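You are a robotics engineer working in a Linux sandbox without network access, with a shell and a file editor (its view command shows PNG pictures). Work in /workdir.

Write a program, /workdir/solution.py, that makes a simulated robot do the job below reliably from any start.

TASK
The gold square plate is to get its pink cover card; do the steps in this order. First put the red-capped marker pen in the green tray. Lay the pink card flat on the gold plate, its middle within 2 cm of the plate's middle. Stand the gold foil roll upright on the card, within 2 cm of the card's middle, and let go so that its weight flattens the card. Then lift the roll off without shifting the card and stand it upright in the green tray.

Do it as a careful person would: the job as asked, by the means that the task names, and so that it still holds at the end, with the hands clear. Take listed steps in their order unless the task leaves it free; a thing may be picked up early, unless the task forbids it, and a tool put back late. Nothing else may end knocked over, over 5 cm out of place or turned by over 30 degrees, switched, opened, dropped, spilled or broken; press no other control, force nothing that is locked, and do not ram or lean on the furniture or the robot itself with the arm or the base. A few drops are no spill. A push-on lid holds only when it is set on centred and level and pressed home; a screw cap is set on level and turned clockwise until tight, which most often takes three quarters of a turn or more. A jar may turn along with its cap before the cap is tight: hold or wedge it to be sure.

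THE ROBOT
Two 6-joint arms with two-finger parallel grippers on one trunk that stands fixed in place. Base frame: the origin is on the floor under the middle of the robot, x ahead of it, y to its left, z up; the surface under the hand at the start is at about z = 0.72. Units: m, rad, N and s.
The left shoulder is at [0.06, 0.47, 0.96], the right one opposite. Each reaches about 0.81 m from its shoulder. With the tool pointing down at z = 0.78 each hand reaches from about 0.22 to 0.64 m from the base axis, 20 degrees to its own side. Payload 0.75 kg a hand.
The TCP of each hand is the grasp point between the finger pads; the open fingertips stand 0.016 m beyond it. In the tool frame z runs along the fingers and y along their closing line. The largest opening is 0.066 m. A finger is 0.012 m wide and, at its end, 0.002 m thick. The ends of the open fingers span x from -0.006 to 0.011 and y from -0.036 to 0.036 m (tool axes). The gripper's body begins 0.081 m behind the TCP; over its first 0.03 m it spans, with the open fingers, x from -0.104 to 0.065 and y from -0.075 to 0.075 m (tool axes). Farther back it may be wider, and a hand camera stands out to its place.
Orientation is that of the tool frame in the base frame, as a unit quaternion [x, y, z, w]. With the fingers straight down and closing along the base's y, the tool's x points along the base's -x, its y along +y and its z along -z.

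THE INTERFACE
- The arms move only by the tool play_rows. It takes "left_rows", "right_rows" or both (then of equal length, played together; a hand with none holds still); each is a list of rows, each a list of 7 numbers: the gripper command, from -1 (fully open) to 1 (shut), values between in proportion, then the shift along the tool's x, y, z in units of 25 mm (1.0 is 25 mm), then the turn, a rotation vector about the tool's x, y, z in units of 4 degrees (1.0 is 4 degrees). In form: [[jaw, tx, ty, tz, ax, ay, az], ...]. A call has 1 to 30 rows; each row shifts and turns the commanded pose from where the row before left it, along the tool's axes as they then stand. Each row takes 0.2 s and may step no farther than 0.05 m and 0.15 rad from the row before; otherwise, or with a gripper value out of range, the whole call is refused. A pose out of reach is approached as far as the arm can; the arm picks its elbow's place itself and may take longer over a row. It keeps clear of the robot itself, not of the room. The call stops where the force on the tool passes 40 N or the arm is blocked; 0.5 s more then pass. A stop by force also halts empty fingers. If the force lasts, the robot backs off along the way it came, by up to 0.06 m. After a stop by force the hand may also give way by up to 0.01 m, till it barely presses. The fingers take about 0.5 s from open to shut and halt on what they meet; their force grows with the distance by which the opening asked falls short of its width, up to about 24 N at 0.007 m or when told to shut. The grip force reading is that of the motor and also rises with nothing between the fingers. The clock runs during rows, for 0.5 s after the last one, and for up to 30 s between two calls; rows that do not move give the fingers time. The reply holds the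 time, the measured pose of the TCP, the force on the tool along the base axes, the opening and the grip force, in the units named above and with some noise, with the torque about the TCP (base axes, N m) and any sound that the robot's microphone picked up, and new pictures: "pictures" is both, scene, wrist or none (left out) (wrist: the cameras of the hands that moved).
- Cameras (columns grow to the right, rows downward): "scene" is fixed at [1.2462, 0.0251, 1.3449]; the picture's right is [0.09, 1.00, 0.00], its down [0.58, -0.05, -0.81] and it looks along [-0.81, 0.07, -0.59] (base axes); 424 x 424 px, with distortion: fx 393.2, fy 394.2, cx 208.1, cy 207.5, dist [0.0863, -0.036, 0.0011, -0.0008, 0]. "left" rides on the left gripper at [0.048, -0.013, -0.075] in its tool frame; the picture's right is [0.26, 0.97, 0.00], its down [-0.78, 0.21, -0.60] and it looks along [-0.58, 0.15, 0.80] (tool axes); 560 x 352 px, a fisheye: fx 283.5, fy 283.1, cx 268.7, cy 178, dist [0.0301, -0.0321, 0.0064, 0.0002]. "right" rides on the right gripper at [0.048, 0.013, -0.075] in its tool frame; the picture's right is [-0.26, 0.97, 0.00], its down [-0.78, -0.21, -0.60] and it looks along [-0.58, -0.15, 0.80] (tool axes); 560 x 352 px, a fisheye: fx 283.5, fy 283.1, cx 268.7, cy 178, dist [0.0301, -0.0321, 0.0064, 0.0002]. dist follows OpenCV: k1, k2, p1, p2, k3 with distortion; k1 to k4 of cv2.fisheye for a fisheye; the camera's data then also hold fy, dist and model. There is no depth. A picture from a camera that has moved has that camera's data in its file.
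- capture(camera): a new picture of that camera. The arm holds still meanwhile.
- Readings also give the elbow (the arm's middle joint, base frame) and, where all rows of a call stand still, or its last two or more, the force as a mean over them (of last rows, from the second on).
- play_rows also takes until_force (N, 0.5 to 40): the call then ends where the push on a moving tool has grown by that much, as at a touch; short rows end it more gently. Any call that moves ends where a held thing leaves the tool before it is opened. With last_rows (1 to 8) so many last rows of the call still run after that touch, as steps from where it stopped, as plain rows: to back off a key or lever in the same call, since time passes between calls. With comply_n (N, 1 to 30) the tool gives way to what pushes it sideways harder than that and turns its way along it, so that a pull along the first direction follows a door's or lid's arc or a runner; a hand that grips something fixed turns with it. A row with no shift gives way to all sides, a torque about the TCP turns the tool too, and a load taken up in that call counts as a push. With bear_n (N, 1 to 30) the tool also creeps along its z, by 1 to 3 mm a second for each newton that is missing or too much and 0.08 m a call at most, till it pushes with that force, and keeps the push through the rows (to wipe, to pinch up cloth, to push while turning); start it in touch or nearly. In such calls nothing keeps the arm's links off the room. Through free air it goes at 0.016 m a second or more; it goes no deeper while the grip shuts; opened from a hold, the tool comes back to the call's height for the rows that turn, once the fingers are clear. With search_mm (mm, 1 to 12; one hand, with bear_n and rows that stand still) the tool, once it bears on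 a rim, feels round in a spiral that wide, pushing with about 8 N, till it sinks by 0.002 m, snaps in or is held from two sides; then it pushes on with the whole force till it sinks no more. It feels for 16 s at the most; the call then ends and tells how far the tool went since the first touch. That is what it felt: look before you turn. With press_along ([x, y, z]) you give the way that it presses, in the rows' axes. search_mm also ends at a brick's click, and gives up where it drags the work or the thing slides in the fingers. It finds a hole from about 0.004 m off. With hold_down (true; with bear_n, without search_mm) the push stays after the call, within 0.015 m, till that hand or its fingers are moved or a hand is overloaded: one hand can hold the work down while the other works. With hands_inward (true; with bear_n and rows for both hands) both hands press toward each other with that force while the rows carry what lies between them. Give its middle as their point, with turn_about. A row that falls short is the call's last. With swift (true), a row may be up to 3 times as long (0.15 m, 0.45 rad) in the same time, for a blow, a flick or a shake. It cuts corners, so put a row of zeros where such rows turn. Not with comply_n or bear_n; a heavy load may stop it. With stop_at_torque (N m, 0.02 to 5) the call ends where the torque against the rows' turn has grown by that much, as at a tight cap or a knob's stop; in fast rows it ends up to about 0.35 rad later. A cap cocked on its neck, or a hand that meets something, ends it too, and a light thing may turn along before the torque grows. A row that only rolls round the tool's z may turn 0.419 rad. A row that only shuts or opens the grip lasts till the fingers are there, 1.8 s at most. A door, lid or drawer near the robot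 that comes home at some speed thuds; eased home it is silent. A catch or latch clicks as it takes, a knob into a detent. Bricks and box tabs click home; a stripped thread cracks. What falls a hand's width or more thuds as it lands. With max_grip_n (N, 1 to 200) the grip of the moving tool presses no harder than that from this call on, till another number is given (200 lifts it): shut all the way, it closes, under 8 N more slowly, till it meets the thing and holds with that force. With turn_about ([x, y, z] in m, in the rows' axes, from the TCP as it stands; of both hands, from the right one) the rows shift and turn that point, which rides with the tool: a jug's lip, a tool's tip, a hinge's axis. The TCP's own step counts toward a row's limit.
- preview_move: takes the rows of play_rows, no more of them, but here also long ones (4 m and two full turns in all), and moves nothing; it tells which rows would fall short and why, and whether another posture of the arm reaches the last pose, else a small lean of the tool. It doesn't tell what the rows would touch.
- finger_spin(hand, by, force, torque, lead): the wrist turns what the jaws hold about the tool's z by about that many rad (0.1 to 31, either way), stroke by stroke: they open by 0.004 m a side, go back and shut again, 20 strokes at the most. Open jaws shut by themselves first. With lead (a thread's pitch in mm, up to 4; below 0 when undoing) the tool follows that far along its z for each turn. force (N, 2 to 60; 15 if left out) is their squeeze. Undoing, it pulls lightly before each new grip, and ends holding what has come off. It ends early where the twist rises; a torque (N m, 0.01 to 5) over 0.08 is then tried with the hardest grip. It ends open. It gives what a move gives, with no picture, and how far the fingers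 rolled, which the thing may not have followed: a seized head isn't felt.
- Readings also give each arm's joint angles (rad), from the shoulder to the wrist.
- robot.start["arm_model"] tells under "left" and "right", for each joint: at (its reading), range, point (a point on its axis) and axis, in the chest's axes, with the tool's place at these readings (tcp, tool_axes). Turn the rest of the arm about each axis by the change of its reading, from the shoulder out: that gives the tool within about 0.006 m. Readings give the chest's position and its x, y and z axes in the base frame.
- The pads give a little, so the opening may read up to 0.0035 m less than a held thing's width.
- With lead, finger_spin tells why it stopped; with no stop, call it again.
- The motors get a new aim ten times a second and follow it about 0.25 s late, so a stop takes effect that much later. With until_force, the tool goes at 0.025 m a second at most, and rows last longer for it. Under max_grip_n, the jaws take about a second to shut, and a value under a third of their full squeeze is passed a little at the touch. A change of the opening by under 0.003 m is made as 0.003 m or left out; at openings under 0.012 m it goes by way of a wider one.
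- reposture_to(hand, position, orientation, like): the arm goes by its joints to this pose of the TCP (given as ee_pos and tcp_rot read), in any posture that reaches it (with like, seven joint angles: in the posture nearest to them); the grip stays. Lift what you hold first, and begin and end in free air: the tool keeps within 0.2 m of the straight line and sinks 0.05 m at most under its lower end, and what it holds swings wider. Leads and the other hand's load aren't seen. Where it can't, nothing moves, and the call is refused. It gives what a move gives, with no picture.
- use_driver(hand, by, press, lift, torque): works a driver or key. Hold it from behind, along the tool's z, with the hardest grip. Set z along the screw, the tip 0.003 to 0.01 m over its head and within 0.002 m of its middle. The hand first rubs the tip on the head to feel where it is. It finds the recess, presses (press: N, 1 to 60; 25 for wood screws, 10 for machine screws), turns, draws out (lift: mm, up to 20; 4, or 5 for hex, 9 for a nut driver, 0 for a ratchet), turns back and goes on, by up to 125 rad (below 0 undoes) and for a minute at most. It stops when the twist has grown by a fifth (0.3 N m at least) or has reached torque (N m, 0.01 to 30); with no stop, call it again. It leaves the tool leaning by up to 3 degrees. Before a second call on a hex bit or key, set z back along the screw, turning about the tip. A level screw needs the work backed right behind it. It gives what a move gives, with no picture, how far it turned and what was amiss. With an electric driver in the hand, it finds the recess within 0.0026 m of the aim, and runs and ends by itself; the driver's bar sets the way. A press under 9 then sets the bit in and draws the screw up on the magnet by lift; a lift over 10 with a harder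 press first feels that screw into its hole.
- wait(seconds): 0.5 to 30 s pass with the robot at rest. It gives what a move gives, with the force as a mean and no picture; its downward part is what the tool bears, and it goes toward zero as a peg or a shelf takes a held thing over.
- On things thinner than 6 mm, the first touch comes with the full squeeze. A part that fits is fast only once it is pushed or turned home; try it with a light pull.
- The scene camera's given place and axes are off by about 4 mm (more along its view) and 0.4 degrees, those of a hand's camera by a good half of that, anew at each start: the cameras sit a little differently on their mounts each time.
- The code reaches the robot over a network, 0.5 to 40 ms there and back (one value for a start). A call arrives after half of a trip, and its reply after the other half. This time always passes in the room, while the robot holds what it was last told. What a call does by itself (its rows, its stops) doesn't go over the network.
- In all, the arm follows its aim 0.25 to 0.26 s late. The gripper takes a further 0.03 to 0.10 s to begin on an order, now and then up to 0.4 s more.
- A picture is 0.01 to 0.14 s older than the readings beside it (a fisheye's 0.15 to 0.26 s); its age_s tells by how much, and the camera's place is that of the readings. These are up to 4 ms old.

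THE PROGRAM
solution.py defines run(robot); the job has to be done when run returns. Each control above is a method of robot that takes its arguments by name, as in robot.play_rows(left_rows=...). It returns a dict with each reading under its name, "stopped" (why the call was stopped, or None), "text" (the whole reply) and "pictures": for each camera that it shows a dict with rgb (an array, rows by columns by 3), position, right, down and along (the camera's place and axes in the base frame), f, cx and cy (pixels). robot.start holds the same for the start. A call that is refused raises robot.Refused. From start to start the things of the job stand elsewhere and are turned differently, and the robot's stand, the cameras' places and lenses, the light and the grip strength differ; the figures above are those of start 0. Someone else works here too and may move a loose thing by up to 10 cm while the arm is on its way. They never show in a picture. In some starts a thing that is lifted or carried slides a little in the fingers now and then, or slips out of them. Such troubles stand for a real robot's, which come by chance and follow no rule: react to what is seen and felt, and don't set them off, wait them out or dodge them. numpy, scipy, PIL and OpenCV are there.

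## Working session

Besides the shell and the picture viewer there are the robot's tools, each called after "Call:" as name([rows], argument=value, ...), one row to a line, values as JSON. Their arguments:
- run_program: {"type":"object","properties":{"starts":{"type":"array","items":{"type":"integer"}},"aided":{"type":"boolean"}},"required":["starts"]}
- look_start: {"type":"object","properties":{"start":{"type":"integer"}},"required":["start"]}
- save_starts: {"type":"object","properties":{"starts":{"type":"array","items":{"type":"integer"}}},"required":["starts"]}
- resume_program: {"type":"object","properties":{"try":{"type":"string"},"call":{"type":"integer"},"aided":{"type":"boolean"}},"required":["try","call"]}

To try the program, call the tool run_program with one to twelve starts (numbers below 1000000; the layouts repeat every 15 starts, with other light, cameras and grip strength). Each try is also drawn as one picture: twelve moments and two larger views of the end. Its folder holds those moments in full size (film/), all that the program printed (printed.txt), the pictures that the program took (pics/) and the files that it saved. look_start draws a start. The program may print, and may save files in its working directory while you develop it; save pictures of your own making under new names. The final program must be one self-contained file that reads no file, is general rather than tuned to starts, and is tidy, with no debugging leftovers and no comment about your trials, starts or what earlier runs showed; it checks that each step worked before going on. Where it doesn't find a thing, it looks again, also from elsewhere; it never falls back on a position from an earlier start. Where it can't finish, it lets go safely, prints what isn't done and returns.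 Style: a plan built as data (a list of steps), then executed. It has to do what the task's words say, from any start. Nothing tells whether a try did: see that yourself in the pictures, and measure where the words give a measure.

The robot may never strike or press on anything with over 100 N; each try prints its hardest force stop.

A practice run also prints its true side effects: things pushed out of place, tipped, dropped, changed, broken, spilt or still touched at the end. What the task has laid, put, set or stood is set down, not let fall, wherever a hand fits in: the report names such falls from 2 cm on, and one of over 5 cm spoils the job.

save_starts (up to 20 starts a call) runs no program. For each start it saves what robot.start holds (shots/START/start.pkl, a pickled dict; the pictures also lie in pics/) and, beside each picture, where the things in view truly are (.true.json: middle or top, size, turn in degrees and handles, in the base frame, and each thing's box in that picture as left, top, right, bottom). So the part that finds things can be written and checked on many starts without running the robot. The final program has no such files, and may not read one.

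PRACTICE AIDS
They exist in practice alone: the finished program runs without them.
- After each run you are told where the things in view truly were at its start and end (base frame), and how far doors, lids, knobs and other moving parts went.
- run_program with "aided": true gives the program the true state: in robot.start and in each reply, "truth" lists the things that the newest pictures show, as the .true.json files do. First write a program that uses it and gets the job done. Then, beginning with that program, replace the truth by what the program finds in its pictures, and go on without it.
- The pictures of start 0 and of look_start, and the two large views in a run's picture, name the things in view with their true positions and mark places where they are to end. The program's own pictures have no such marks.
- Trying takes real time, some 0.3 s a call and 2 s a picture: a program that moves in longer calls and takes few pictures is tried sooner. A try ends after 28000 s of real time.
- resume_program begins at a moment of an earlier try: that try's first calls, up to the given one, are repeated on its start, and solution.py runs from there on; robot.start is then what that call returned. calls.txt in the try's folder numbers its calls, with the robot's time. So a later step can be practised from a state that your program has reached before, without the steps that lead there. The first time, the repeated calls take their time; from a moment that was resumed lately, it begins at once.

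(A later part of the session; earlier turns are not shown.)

View /workdir/runs/032_start200/film.png

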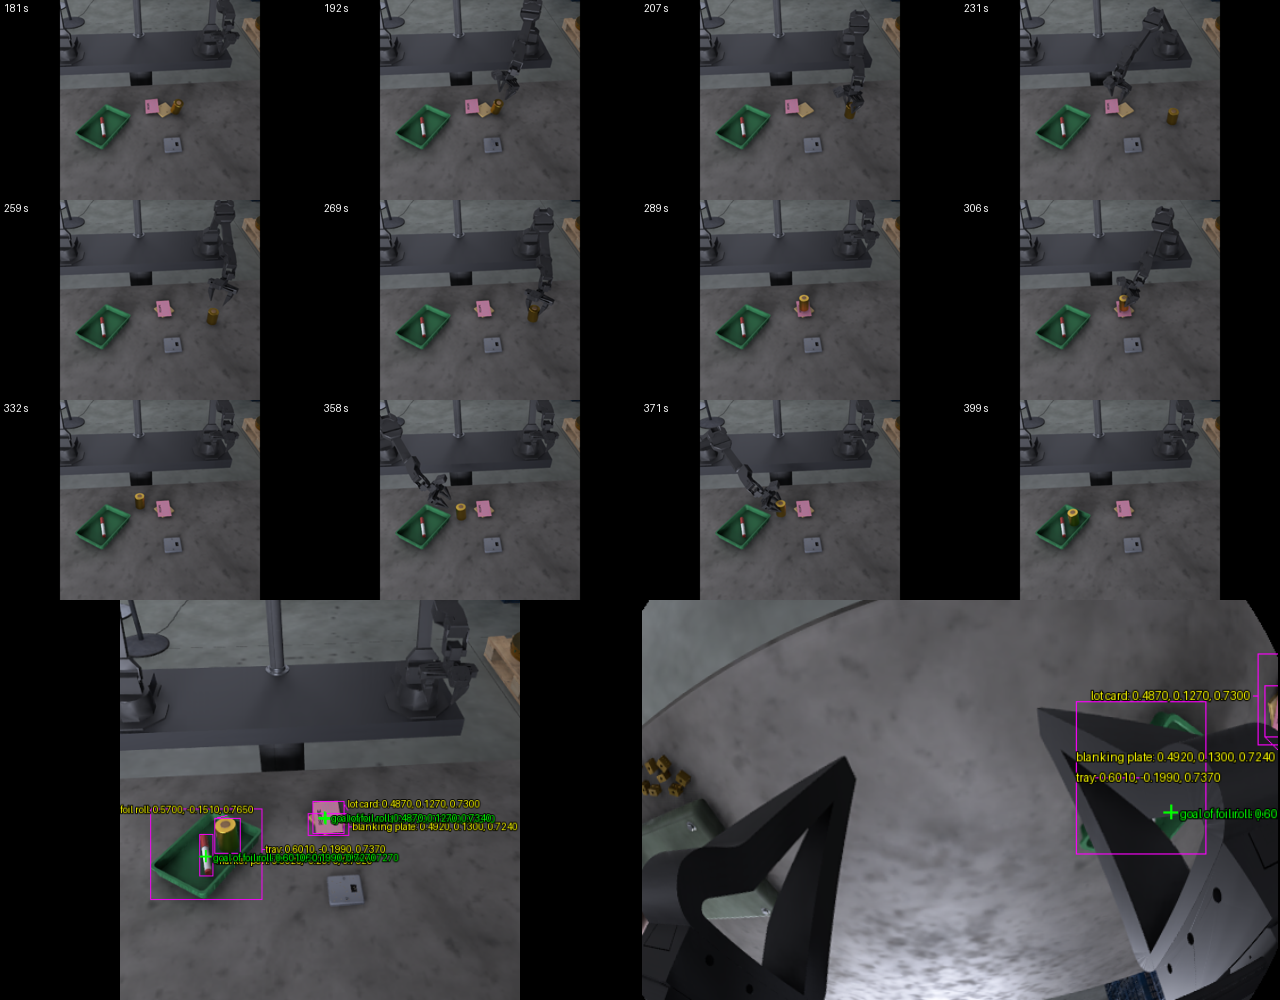

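```bash
cd /workdir && ls && wc -l src/* && cat dev/build.py && cat src/a_geometry.py
```

```text
dev
pics
runs
shots
solution.py
src
start0
  269 src/a_geometry.py
  427 src/b_vision.py
  251 src/c_arm.py
  304 src/d_planner.py
  377 src/e_job.py
 1628 total
import sys, glob
s=''.join(open(f).read().rstrip('\n')+'\n\n\n' for f in sorted(glob.glob('/workdir/src/[a-z]_*.py'))).rstrip('\n')+'\n'
if len(sys.argv)>1:
    s+=open('/workdir/dev/tail.py').read()
    for extra in sys.argv[2:]: s+='\n'+extra+'\n'
open('/workdir/solution.py','w').write(s); compile(s,'solution.py','exec'); print(s.count('\n'),'lines')
"""Cover the gold plate with the pink card, press it with the foil roll, and tidy pen and roll into the tray.

The scene camera keeps a model of where the things are. Before each grip and each release the hand's
own camera finds where the fingers truly are in that model. The job itself is PLAN, at the end.
"""
import itertools
from collections import namedtuple
from functools import partial

import cv2
import numpy as np
from scipy.spatial import ConvexHull, KDTree
from scipy.spatial.transform import Rotation

# ---------------------------------------------------------------- geometry

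TABLE = 0.72
UP = np.array([0.0, 0.0, 1.0])
deg = np.radians


class Trouble(Exception):
    """A step did not go as it should; the robot looks again and tries anew."""


class DeadEnd(Trouble):
    """The robot sees no way to go on, unless a new look shows one."""


class Pose:
    """A place p and a rotation matrix R, or a whole array of them."""

    def __init__(self, p=(0, 0, 0), R=np.eye(3)):
        self.p, self.R = np.array(p, float), np.array(R, float)

    def __matmul__(self, other):
        return Pose(self.p + (self.R @ other.p[..., None])[..., 0], self.R @ other.R)

    def __getitem__(self, index):
        return Pose(self.p[index], self.R[index])

    def inv(self):
        return Pose(-self.p @ self.R, self.R.T)

    def place(self, points):
        return points @ np.swapaxes(self.R, -1, -2) + self.p[..., None, :]

    def local(self, points):
        return (points - self.p) @ self.R

    def moved(self, shift, turn=None):
        """Shifted, and turned about its own origin, both along the outer axes."""
        return Pose(self.p + shift, self.R if turn is None else rotation(turn) @ self.R)

    def offset(self, other):
        """The shift and the turn, as six numbers, that take the other pose to this one."""
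        return np.r_[self.p - other.p, Rotation.from_matrix(self.R @ other.R.T).as_rotvec()]

    def near(self, other, shift, turn):
        offset = self.offset(other)
        return norm(offset[:3]) < shift and norm(offset[3:]) < turn

    @property
    def yaw(self):
        return bearing(self.R[..., 0])


def rotation(vector):
    return cv2.Rodrigues(np.array(vector, float))[0]


def about(axis, angle):
    i, j = (axis + 1) % 3, (axis + 2) % 3
    R = np.zeros(np.shape(angle) + (3, 3))
    R[..., axis, axis] = 1
    R[..., i, i] = R[..., j, j] = np.cos(angle)
    R[..., j, i], R[..., i, j] = np.sin(angle), -np.sin(angle)
    return R


rot_x, rot_y, rot_z = (partial(about, axis) for axis in range(3))


def pointing(heading, dip, roll=0.0):
    """Tool axes: fingers toward the heading, dipped below level; at roll 0 they close level, camera below."""
    return rot_z(heading) @ rot_y(np.pi / 2 + dip) @ rot_z(roll)


def norm(vectors):
    return np.linalg.norm(vectors, axis=-1)


def unit(vectors):
    return vectors / np.maximum(norm(vectors), 1e-12)[..., None]


def bearing(vectors):
    return np.arctan2(vectors[..., 1], vectors[..., 0])


def apart(a, b):
    """Distance between points as seen from above."""
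    return norm(a[..., :2] - b[..., :2])


def excess(value, start, scale):
    """A cost that is nil up to start and reaches 1 a scale farther on; a scale below 0 counts downward."""
    return np.maximum((value - start) / scale, 0) ** 2


def block(*axes):
    """All combinations of the given values, one to a row."""
    return np.array(list(itertools.product(*axes)), float).reshape(-1, len(axes))


def rounded(length, width, corner, z):
    """Points round a level rectangle with round corners."""
    angles = np.concatenate([np.linspace(k, k + 1, 4) * np.pi / 2 for k in range(4)])
    signs = np.repeat([[1, 1], [-1, 1], [-1, -1], [1, -1]], 4, axis=0)
    xy = signs * [length / 2 - corner, width / 2 - corner] + corner * np.c_[np.cos(angles), np.sin(angles)]
    return np.c_[xy, np.full(len(xy), z)]


def turned(profile, sides=24):
    """Points on a body turned about z, from (z, radius) pairs."""
    angles = np.arange(sides) * 2 * np.pi / sides
    return np.vstack([np.c_[r * np.cos(angles), r * np.sin(angles), np.full(sides, z)] for z, r in profile])


# ---------------------------------------------------------------- the things

GREY = 0
COLOURS = PINK, GOLD, GREEN, RED, WHITE = range(1, 6)

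# half: half of the size; parts: convex pieces with their colours; yaws: the turns that look different.
Shape = namedtuple('Shape', 'half parts yaws saturation')
SHAPES = {
    'tray': Shape(np.array([0.125, 0.090, 0.0175]),
                  [(GREEN, np.vstack([rounded(0.250, 0.180, 0.015, 0.0175), rounded(0.250, 0.180, 0.015, 0.0145),
                                      rounded(0.230, 0.160, 0.010, -0.0175)]))],
                  deg([0, 45, 90, 135]), (0.2, 1.0)),
    'card': Shape(np.array([0.0635, 0.038, 0.001]),
                  [(PINK, block((-0.0635, 0.0635), (-0.038, 0.038), (-0.0008, 0.0008)))],
                  deg([0, 45, 90, 135]), (0.1, 1.0)),
    'roll': Shape(np.array([0.028, 0.028, 0.0415]),
                  [(GOLD, turned([(-0.0405, 0.028), (0.0405, 0.028)]))],
                  deg([0]), (0.56, 1.0)),
    'plate': Shape(np.array([0.043, 0.043, 0.0045]),
                   [(GOLD, np.vstack([rounded(0.086, 0.086, 0.004, -0.0045), rounded(0.086, 0.086, 0.004, 0.002),
                                      rounded(0.082, 0.082, 0.003, 0.0045)]))],
                   deg([0, 30, 60]), (0.1, 0.62)),
    'pen': Shape(np.array([0.0675, 0.009, 0.009]),
                 [(RED, np.vstack([turned([(0.0203, 0.009), (0.0633, 0.009), (0.0675, 0.007)], 16)[:, [2, 0, 1]],
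                                   block((0.024, 0.061), [-0.0106], (-0.002, 0.002))])),
                  (RED, turned([(-0.0675, 0.008), (-0.060, 0.0086)], 16)[:, [2, 0, 1]]),
                  (WHITE, turned([(-0.060, 0.0086), (0.0183, 0.0086)], 16)[:, [2, 0, 1]])],
                 deg(range(0, 360, 45)), (0.0, 1.0)),
}
BODY = {name: np.vstack([points for _, points in shape.parts]) for name, shape in SHAPES.items()}
SURFACE = {'pen': turned([(along, 0.009) for along in np.linspace(-0.0675, 0.0675, 10)], 4)[:, [2, 0, 1]],
           'card': block(np.linspace(-0.0635, 0.0635, 7), np.linspace(-0.038, 0.038, 5), [0]),
           'roll': turned([(along, 0.028) for along in np.linspace(-0.0415, 0.0415, 4)], 12)}
AXIS = {'pen': 0, 'roll': 2}
ROLL_TOP = TABLE + 2 * SHAPES['roll'].half[2]
TRAY_FLOOR = TABLE + 0.004
TRAY_MOUTH = rounded(0.228, 0.158, 0.010, 0.0175)
TRAY_INSIDE = np.array([0.111, 0.076])


def upright(pose):
    """Whether a thing is the right way up: the roll's z is the end at which its cardboard core shows."""
    return pose.R[2, 2] > np.cos(deg(10))


def on_end(roll):
    return abs(roll.R[2, 2]) > np.cos(deg(10))


def levelled(name, pose):
    """The nearest attitude in which a thing can rest."""
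    if name != 'roll':
        return Pose(pose.p, rot_z(pose.yaw))
    axis = pose.R[:, 2]
    return Pose(pose.p, rot_z(bearing(axis)) @ rot_y(np.pi / 2 * (1 - np.sign(axis[2]) * (abs(axis[2]) > 0.7))))


def span(name, pose):
    """The heights of a thing's lowest and highest points."""
    half, up = SHAPES[name].half, np.abs(pose.R[2])
    reach = half @ up
    if name in AXIS:
        reach = half[AXIS[name]] * up[AXIS[name]] + half[1] * norm(np.delete(up, AXIS[name]))
    return pose.p[2] - reach, pose.p[2] + reach


def gap(name, pose, points):
    """Distance of points from a thing; below zero inside it. The tray counts as its four walls."""
    local, half = np.abs(pose.local(points)), SHAPES[name].half
    beyond = local - half
    if name == 'roll':
        beyond[..., 0], beyond[..., 1] = norm(local[..., :2]) - half[0], -1
    if name == 'tray':
        inner = (TRAY_INSIDE - local[..., :2]).min(-1)
        beyond[..., 0] = np.where(inner > 0, inner, beyond[..., 0])
    return norm(np.maximum(beyond, 0)) + np.minimum(beyond.max(-1), 0)


def gap_from_above(name, pose, points):
    return gap(name, pose, points * [1, 1, 0] + pose.p * UP)


def in_tray(things, points):
    return (np.abs(things['tray'].local(points)[..., :2]) < TRAY_INSIDE + 0.004).all(-1)


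def support(name, spot, things):
    """The height of the table, or of what lies on it and would bear a thing whose middle is over that spot."""
    height, overhang = TABLE, 0.036 if name == 'card' else 0.0
    bearers = {'card': ('plate',), 'roll': ('plate', 'card'), 'pen': ('plate', 'card')}.get(name, ())
    for other in set(bearers) & set(things):
        if things[other].p[2] < TABLE + 0.02 and gap_from_above(other, things[other], spot) < overhang:
            height = max(height, span(other, things[other])[1])
    if bearers and 'tray' in things and in_tray(things, spot):
        height = max(height, TRAY_FLOOR)
    return height


def on_roll(name, pose):
    return name == 'card' and abs(pose.p[2] - ROLL_TOP) < 0.005


def roll_under(card, things):
    return gap('card', card, things['roll'].p + SHAPES['roll'].half[2] * UP) < 0.004


# ---------------------------------------------------------------- the hand's shape, in the tool frame

OPEN = 0.066
FINGER = np.array([[9.5, 0, 16], [0, 0, 16], [9.5, 2, 16], [0, 2, 16],
                   [21, 4.5, -36], [21, 23, -36], [-24, 6, -52], [-18, 24, -52]]) / 1000
KNUCKLE = np.vstack([block((0.028, -0.010), (0.005, 0.025), (-0.042, -0.056)),
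                     block((0.016, -0.030), (0.005, 0.030), (-0.056, -0.081))])
HAND_BODY = [block((-0.028, 0.028), (-0.075, -0.04, 0.0, 0.04, 0.075), (-0.081, -0.111)),
             block((0.030, 0.068), (-0.03, 0.0, 0.03), (-0.075, -0.115)),
             block((-0.060, -0.104), (-0.025, 0.025), (-0.081, -0.130)),
             block((-0.038, 0.038), (-0.038, 0.038), (-0.12, -0.16, -0.20, -0.23))]
# Straight edges of an open finger, by which a hand's camera finds how it sits on its mount.
FINGER_EDGES = np.array([[[-0.2, 32.7, 15.1], [-19.3, 37.9, -38.9]], [[8.6, 35.2, 16.7], [17.3, 52.0, -25.1]],
                         [[9.6, 32.8, 15.0], [0.8, 32.6, 14.8]], [[3.2, 35.0, -4.5], [9.8, 37.2, -34.0]]]) / 1000


def finger_parts(opening):
    return [(part + [0, opening / 2, 0]) * [1, side, 1] for side in (1, -1) for part in (FINGER, KNUCKLE)]


def filled(corners):
    """A convex part's corners with the points midway between them."""
    return np.unique((corners[:, None] + corners).reshape(-1, 3) / 2, axis=0)


def finger_points(opening):
    points = np.vstack([filled(FINGER), KNUCKLE]) + [0, opening / 2, 0]
    return np.vstack([points, points * [1, -1, 1]])


BODY_POINTS = np.vstack(HAND_BODY)
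PAD, TIP = np.array([0.004, 0.0, 0.008]), np.array([0.005, 0.0, 0.016])
```

```bash
cd /workdir && cat src/e_job.py | head -420
```

```text
# ---------------------------------------------------------------- seeing and handling the things

# inside, gripped: the thing's pose in the tool frame as last seen, and as the jaws closed; place: where it is to go.
Load = namedtuple('Load', 'arm name inside gripped place')
# So many more edge points must bear out a long slide in the fingers before it is believed.
SLIDE_COST = 15
# What it costs, in the planner's measure, to set a thing down on the way and grip it anew.
RELAY_COST = 3


class Job:
    """The two arms, the model of the table, what is in hand, and what has fallen from it and is yet to be set down."""

    def __init__(self, robot):
        self.robot, self.arms = robot, [Arm(robot, side) for side in ('left', 'right')]
        self.things, self.doubtful, self.load, self.fallen = {}, set(SHAPES), None, None
        self.footprints, self.busy = np.zeros((0, 3)), True

    def other(self, arm):
        return self.arms[arm is self.arms[0]]

    # ---- looking

    def scene_view(self):
        picture = self.robot.capture(camera='scene')['pictures']['scene']
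        return View(picture, picture_pose(picture), [body for arm in self.arms for body in arm.bodies()])

    def hand_view(self, arm):
        picture = self.robot.capture(camera=arm.side)['pictures'][arm.side]
        arm.find_mount(picture)
        return View(picture, arm.pose @ arm.mount, arm.bodies()[:4] + self.other(arm).bodies(), arm.mount)

    def track(self, name, views):
        """Whether a resting thing shows near where it was or, if it does not look right there, anywhere else."""
        old, amiss = self.things.get(name), False
        raised = old and on_roll(name, old)
        for view in views if old else ():
            pose, share, match = rested(view, name, old, self.things, ROLL_TOP if raised else None)
            if share > 0.2 and match > 0.65:
                self.things[name] = old if view.mount and pose.near(old, 0.02, deg(15)) else pose
                return True
            amiss |= view.mount is None and self.question(name, view, self.things)
        things = {other: pose for other, pose in self.things.items() if not (raised and other == 'roll')}
        for view in views if name in self.doubtful else views[:int(amiss)]:
            pose = search(view, name, things)
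            if pose:
                share, match = views[0].evidence(name, {**self.things, name: pose})
                if share < 0.4 or match > 0.2:
                    self.things[name] = pose
                    return True
        return False

    def question(self, name, view, poses):
        """Whether a thing's place is in sight; it is put in doubt if the thing is not there."""
        share, match = view.evidence(name, poses)
        if share > 0.4 and match < 0.3:
            self.doubtful.add(name)
        return share > 0.4

    def under_card(self, name):
        things = self.things
        return name in things and 'card' in things and gap_from_above('card', things['card'], things[name].p) < 0

    def infer_hidden(self, name):
        """Whether a thing that does not show is under the card, where it is put if it has to be there."""
        card, under = self.things['card'], self.under_card(name)
        if not under and (name == 'roll' or name in self.doubtful):
            self.things[name], under = Pose([*card.p[:2], TABLE + SHAPES[name].half[2]], card.R), True
        return under

    def look(self, arm=None):
        """Bring the model up to date from the scene camera and, given an arm, from its hand's camera too."""
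        hand, doubt = arm.expected() if arm else (None, None)
        views = [self.scene_view()] + ([self.hand_view(arm)] if arm else [])
        held = self.load.name if self.load else None
        if held:
            self.things[held] = self.load.arm.pose @ self.load.inside
        seen = {name for name in SHAPES if name != held and self.track(name, views)}
        if 'card' in seen:
            bearer = 'roll' if on_roll('card', self.things['card']) else 'plate'
            if bearer not in seen | {held} and self.infer_hidden(bearer):
                seen.add(bearer)
        poses = self.locate(arm, hand, doubt, views, held) if arm else self.things
        if arm:
            for name in set(self.things) - seen - {held}:
                self.question(name, views[1], poses)
            self.things.update({name: poses[name] for name in self.things if name in seen or name == held})
            if held:
                self.load = self.load._replace(inside=poses['hand'].inv() @ poses[held])
        if 'roll' in seen:
            self.tell_ends(views, poses)
        self.doubtful -= seen
        return views[0]

    def tell_ends(self, views, poses):
        """The roll's outline is the same either way round: turn it over in the model if its core says so."""
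        if sum(view.shows_core(poses) * near_end(poses['roll'], view.seen_from(poses)) for view in views) < 0:
            self.things['roll'] = self.things['roll'] @ Pose(R=rot_x(np.pi))

    def locate(self, arm, hand, doubt, views, held):
        """Fit the hand to the things, then all together. A load has slid only if that explains the pictures better."""
        coarse, fine = (20, 15, 10, 7, 5, 4), (4, 3, 2, 1.5, 1, 1)
        resting = {name: resting_slack(name, pose, 0.006, 3) for name, pose in self.things.items()}
        if self.under_card('plate'):
            resting['plate'] = resting['plate'] / 30
        downhill, trials = np.r_[unit(-hand.R[2] * [1, 0, 1]), 0, 0, 0], []
        for drop in (0, 0.01, 0.02, 0.03) if held else (0,):
            prior, slacks = {**self.things, 'hand': hand}, {'hand': doubt}
            if held:
                prior[held] = prior[held].moved(drop * hand.R @ downhill[:3])
            starts = [fit(views, prior, slacks, coarse, held).poses]
            if held:
                slacks[held] = np.diag(HANDLING[held].slide ** 2) + 0.003 ** 2 * np.outer(downhill, downhill)
                starts.append(fit(views, prior, slacks, coarse, held, starts[0]).poses)
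            fits = [fit(views, prior, {**resting, **slacks}, fine, held, start) for start in starts]
            trials += [(found.score - SLIDE_COST * (drop > 0), found) for found in fits]
        _, best = max(trials, key=lambda trial: trial[0])
        if not arm.correct(best.poses['hand'], best.slacks['hand']):
            raise Trouble(f'the {arm.side} hand does not see the things where they should be')
        return best.poses

    def take_stock(self):
        """Draw the arms back and look; while a thing's place is in doubt, look again, then from elsewhere."""
        for arm in self.arms:
            self.perch(arm, 0)
        if self.doubtful:
            self.look()
        self.busy = clutter(self.look(), self.things, self.busy)
        for turn, arm in itertools.product(deg([-35, 0, -65, 35]), self.arms):
            if self.doubtful:
                self.perch(arm, turn)
                self.look(arm)
                self.perch(arm, 0)
        if self.doubtful:
            raise DeadEnd('not found: ' + ', '.join(self.doubtful))
        points = np.vstack([pose.place(BODY[name]) for name, pose in self.things.items()])
        self.footprints = np.vstack([self.footprints, points[points[:, 2] < TABLE + 0.012]])

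    # ---- moving about

    def travel(self, arm, pose, branch):
        goal, things, load = arm.solve(pose, branch), self.things, np.zeros((0, 3))
        if not np.isfinite(goal).all():
            raise Trouble(f'the {arm.side} arm does not reach that far')
        if self.load:
            things = {name: pose for name, pose in things.items() if name != self.load.name}
            load = self.load.inside.place(SURFACE[self.load.name])
        arm.sweep(choose_path(arm, goal, things, load))

    def perch(self, arm, turn):
        """Draw an arm back above its stand, turned outward by that much, its camera overlooking the table."""
        heading = turn * np.sign(arm.shoulder[1])
        spot = arm.shoulder * [1, 1, 0] + rot_z(heading) @ [0.25, 0, 1.0]
        pose = Pose(spot, pointing(heading, np.pi / 2))
        if not pose.near(arm.pose, 0.05, deg(15)):
            self.travel(arm, pose, 1)
        arm.set_opening(OPEN)

    def spare_place(self, taker=None):
        return partial(within_reach_of, taker, self.footprints, TABLE_SPOTS[self.busy])

    # ---- taking and setting down

    def carry(self, name, place):
        """Take a thing to its place or, where that is hard, to a spot from which an arm can take it on with ease."""
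        route = min((choose_route(arm, name, place, self.things) for arm in self.arms), key=lambda route: route.cost)
        cost = route.cost
        for arm, taker in itertools.product(self.arms, self.arms) if cost > RELAY_COST + 1 and name != 'card' else ():
            first = choose_route(arm, name, self.spare_place(taker), self.things)
            if first.cost + RELAY_COST < cost:
                second = choose_route(taker, name, place, {**self.things, name: first.rest})
                if first.cost + RELAY_COST + second.cost < cost:
                    route, cost = first, first.cost + RELAY_COST + second.cost
        if route is NO_ROUTE:
            self.fallen = None
            raise DeadEnd(f'no way to take the {name} to its place')
        self.pick(name, route)
        self.put(route.place)

    def lay(self, name, place):
        """Carry the card from the top of the roll; one that lies askew is cleared of the roll and slid home."""
        card, roll, plate = (self.things[thing] for thing in (name, 'roll', 'plate'))
        if on_roll(name, card):
            self.carry(name, place)
        elif gap_from_above(name, card, np.linspace(roll.p, roll.p + card.p - plate.p, 5)).min() < 0.04:
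            self.carry('roll', self.spare_place())
        else:
            self.slide_card()

    def slide_card(self):
        """Set the shut fingertips on the card and draw it to the plate's middle, in a few strokes if need be."""
        route = min((choose_slide(arm, self.things) for arm in self.arms), key=lambda route: route.cost)
        if route is NO_ROUTE:
            raise DeadEnd('no way to slide the card')
        arm, R, press = route.arm, route.grip.R, -0.008 * UP
        self.travel(arm, route.grip.moved(APPROACH * UP), route.branch)
        for _ in range(3):
            self.look(arm)
            start, end = (Pose(spot - R @ TIP, R) for spot in slide_ends(self.things))
            if 'card' in self.doubtful or apart(start.p, end.p) < 0.007:
                return
            arm.set_opening(0.0)
            arm.move(start.moved(0.015 * UP), step=0.01, within=0.003)
            self.things['card'] = self.things['card'].moved(end.p - start.p)
            self.doubtful.add('card')
            arm.move(end.moved(APPROACH * UP), step=0.005, free=False, via=[start.moved(press), end.moved(press)])

    def pick(self, name, route):
        arm, approach = route.arm, route.grip @ Pose([0, 0, -APPROACH])
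        self.travel(arm, approach, route.branch)
        try:
            self.grip(name, route)
        except Trouble:
            arm.set_opening(HANDLING[name].opening)
            arm.move(approach)
            raise
        arm.move(arm.pose.moved(HOVER * UP), step=0.01, within=0.012)
        self.check_load()
        if name != 'card' and not self.load.inside.near(self.load.gripped, 0.014, deg(20)):
            self.set_down_below()
            raise Trouble(f'the {name} has slid in the fingers and is to be gripped anew')

    def grip(self, name, route):
        """Close in on a thing by stages, looking before each, and shut the jaws on it."""
        arm, hold = route.arm, self.things[name].inv() @ route.grip
        for distance, within in ((APPROACH, 0.008), (0.045, 0.003), (0.0, 0.002), (0.0, 0.002)):
            self.look(arm)
            grip = self.things[name] @ hold
            if name in self.doubtful or not grip.near(route.grip, 0.02, deg(12)):
                raise Trouble(f'the {name} is no longer where it was')
            pose = grip @ Pose([0, 0, -distance])
            if not pose.near(arm.pose, within, deg(4)):
                arm.move(pose, step=0.01, within=within, opening=HANDLING[name].opening, free=distance > 0)
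        inside = seated(name, arm.pose.inv() @ self.things[name])
        arm.set_opening(0.0, rows=3)
        if not holds(arm, name):
            raise Trouble(f'the fingers did not get hold of the {name}')
        self.load, self.fallen = Load(arm, name, inside, inside, route.place), None
        self.doubtful.add(name)
        arm.burden(HANDLING[name].heft)

    def check_load(self):
        if not holds(self.load.arm, self.load.name):
            raise Trouble(f'the {self.load.name} has slipped out')
        self.look(self.load.arm)

    def aim_release(self, place, inertia):
        """The hand's pose at which the load rests on its place."""
        arm, name, inside, *_ = self.load
        targets = HANDLING[name].attitudes(*place(self.things, name, arm), things=self.things)
        release, _ = choose_release(arm, arm.branch, arm.q, name, inside, targets, self.things, inertia=inertia)
        if release is None:
            raise Trouble(f'the {name} cannot be set down there as it is held')
        return release

    def put(self, place):
        """Carry the load to just over its place, aim again from there, and set it down."""
        arm, release = self.load.arm, self.aim_release(place, 0.25)
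        for _ in range(5):
            self.travel(arm, release.moved(HOVER * UP), arm.branch)
            self.check_load()
            release = self.aim_release(place, 4.0)
            if release.moved(HOVER * UP).near(arm.pose, 0.015, deg(10)):
                return self.set_down(release)
        raise Trouble(f'the place for the {self.load.name} does not stay put')

    def set_down(self, release):
        """Lower the load till it is borne, which is early if the soft arm stays above its aim, and let go."""
        arm, name, *_ = self.load
        above = release.moved(0.012 * UP)
        if arm.pose.p[2] > above.p[2]:
            arm.move(above, step=0.008, within=0.002)
        if arm.pose.p[2] < above.p[2] + 0.005:
            arm.move(release.moved(-HANDLING[name].press * UP), step=0.004, free=False)
        if arm.pose.p[2] > release.p[2] + 0.008:
            arm.relax()
        self.let_go()

    def set_down_below(self):
        arm, name, inside, *_ = self.load
        pose = arm.pose @ inside
        self.set_down(arm.pose.moved((support(name, pose.p, self.things) - span(name, pose)[0]) * UP))

    def let_go(self):
        """Open as far as the fingertips stay clear, draw the hand back, and see how the thing has come to rest."""
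        arm, name, inside, *_ = self.load
        floor = support(name, (arm.pose @ inside).p, self.things)
        openings = np.linspace(min(arm.width + 0.012, OPEN), HANDLING[name].opening, 20)
        clear = [opening for opening in openings if arm.pose.place(finger_points(opening))[:, 2].min() > floor + 0.004]
        arm.set_opening(max(clear, default=openings[0]), rows=4)
        self.forget_load()
        arm.move(backed_off(name, arm.pose, 0.065), step=0.008)
        self.look(arm)

    def forget_load(self):
        """From now on the load is looked for where it comes to rest under the hand."""
        arm, name, inside, *_ = self.load
        pose = levelled(name, arm.pose @ inside)
        self.things[name], self.load = set_on(support(name, pose.p, self.things), name, pose), None
        arm.unburden()

    def unload(self):
        """After trouble, set down what is still in hand: on its place, on empty table, or else right where it is."""
        if not self.load:
            return
        arm, name, *_, place = self.load
        for way_out in [partial(self.put, place)] * 3 + [partial(self.put, self.spare_place()), self.set_down_below,
                                                         self.let_go]:
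            try:
                if self.load and holds(arm, name):
                    way_out()
                elif self.load:
                    self.forget_load()
                    self.fallen = None if name == 'card' else name
                    arm.set_opening(0.012)
                    arm.relax()
            except Trouble as trouble:
                print(trouble)


def holds(arm, name):
    least, most = HANDLING[name].widths
    return arm.opening == 0 and least < arm.width < most


# ---------------------------------------------------------------- the plan

def is_in_tray(name, things):
    ends = things[name].place(np.outer([-1, 1], SHAPES[name].half * np.eye(3)[AXIS[name]]))
    return in_tray(things, ends).all() and (name != 'roll' or upright(things[name]))


def is_centred_on(bearer, name, things):
    pose, below = things[name], things[bearer]
    borne = abs(span(name, pose)[0] - span(bearer, below)[1]) < 0.005
    return borne and upright(pose) and apart(pose.p, below.p) < 0.016


# lasts: whether the step's result has to hold to the end.
Step = namedtuple('Step', 'words action thing place is_done lasts')
PLAN = [
    Step('put the marker pen in the tray', Job.carry, 'pen', inside_tray, is_in_tray, lasts=True),
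    Step('lay the card on the plate', Job.lay, 'card',
         partial(on_middle_of, 'plate'), partial(is_centred_on, 'plate'), lasts=True),
    Step('stand the roll on the card', Job.carry, 'roll',
         partial(on_middle_of, 'card'), partial(is_centred_on, 'card'), lasts=False),
    Step('stand the roll in the tray', Job.carry, 'roll', inside_tray, is_in_tray, lasts=True),
]
ATTEMPTS, DEAD_ENDS = 36, 4


def first_undone(reached, job):
    """The number of the step to do next; a lasting result that no longer holds takes the job back to its step."""
    for number, step in enumerate(PLAN):
        if (step.lasts or number >= reached) and (step.thing == job.fallen or not step.is_done(step.thing, job.things)):
            return number
    return len(PLAN)


def run(robot):
    job, reached, dead_ends = Job(robot), 0, 0
    for _ in range(ATTEMPTS):
        try:
            job.take_stock()
            reached = first_undone(reached, job)
            if reached == len(PLAN):
                return print('The job is done.')
            step = PLAN[reached]
            print('Next:', step.words)
            step.action(job, step.thing, step.place)
        except Trouble as trouble:
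            print(trouble)
            job.unload()
            dead_ends += isinstance(trouble, DeadEnd)
            if dead_ends == DEAD_ENDS:
                break
    print('Not done:', '; '.join(step.words for step in PLAN[reached:]))
```

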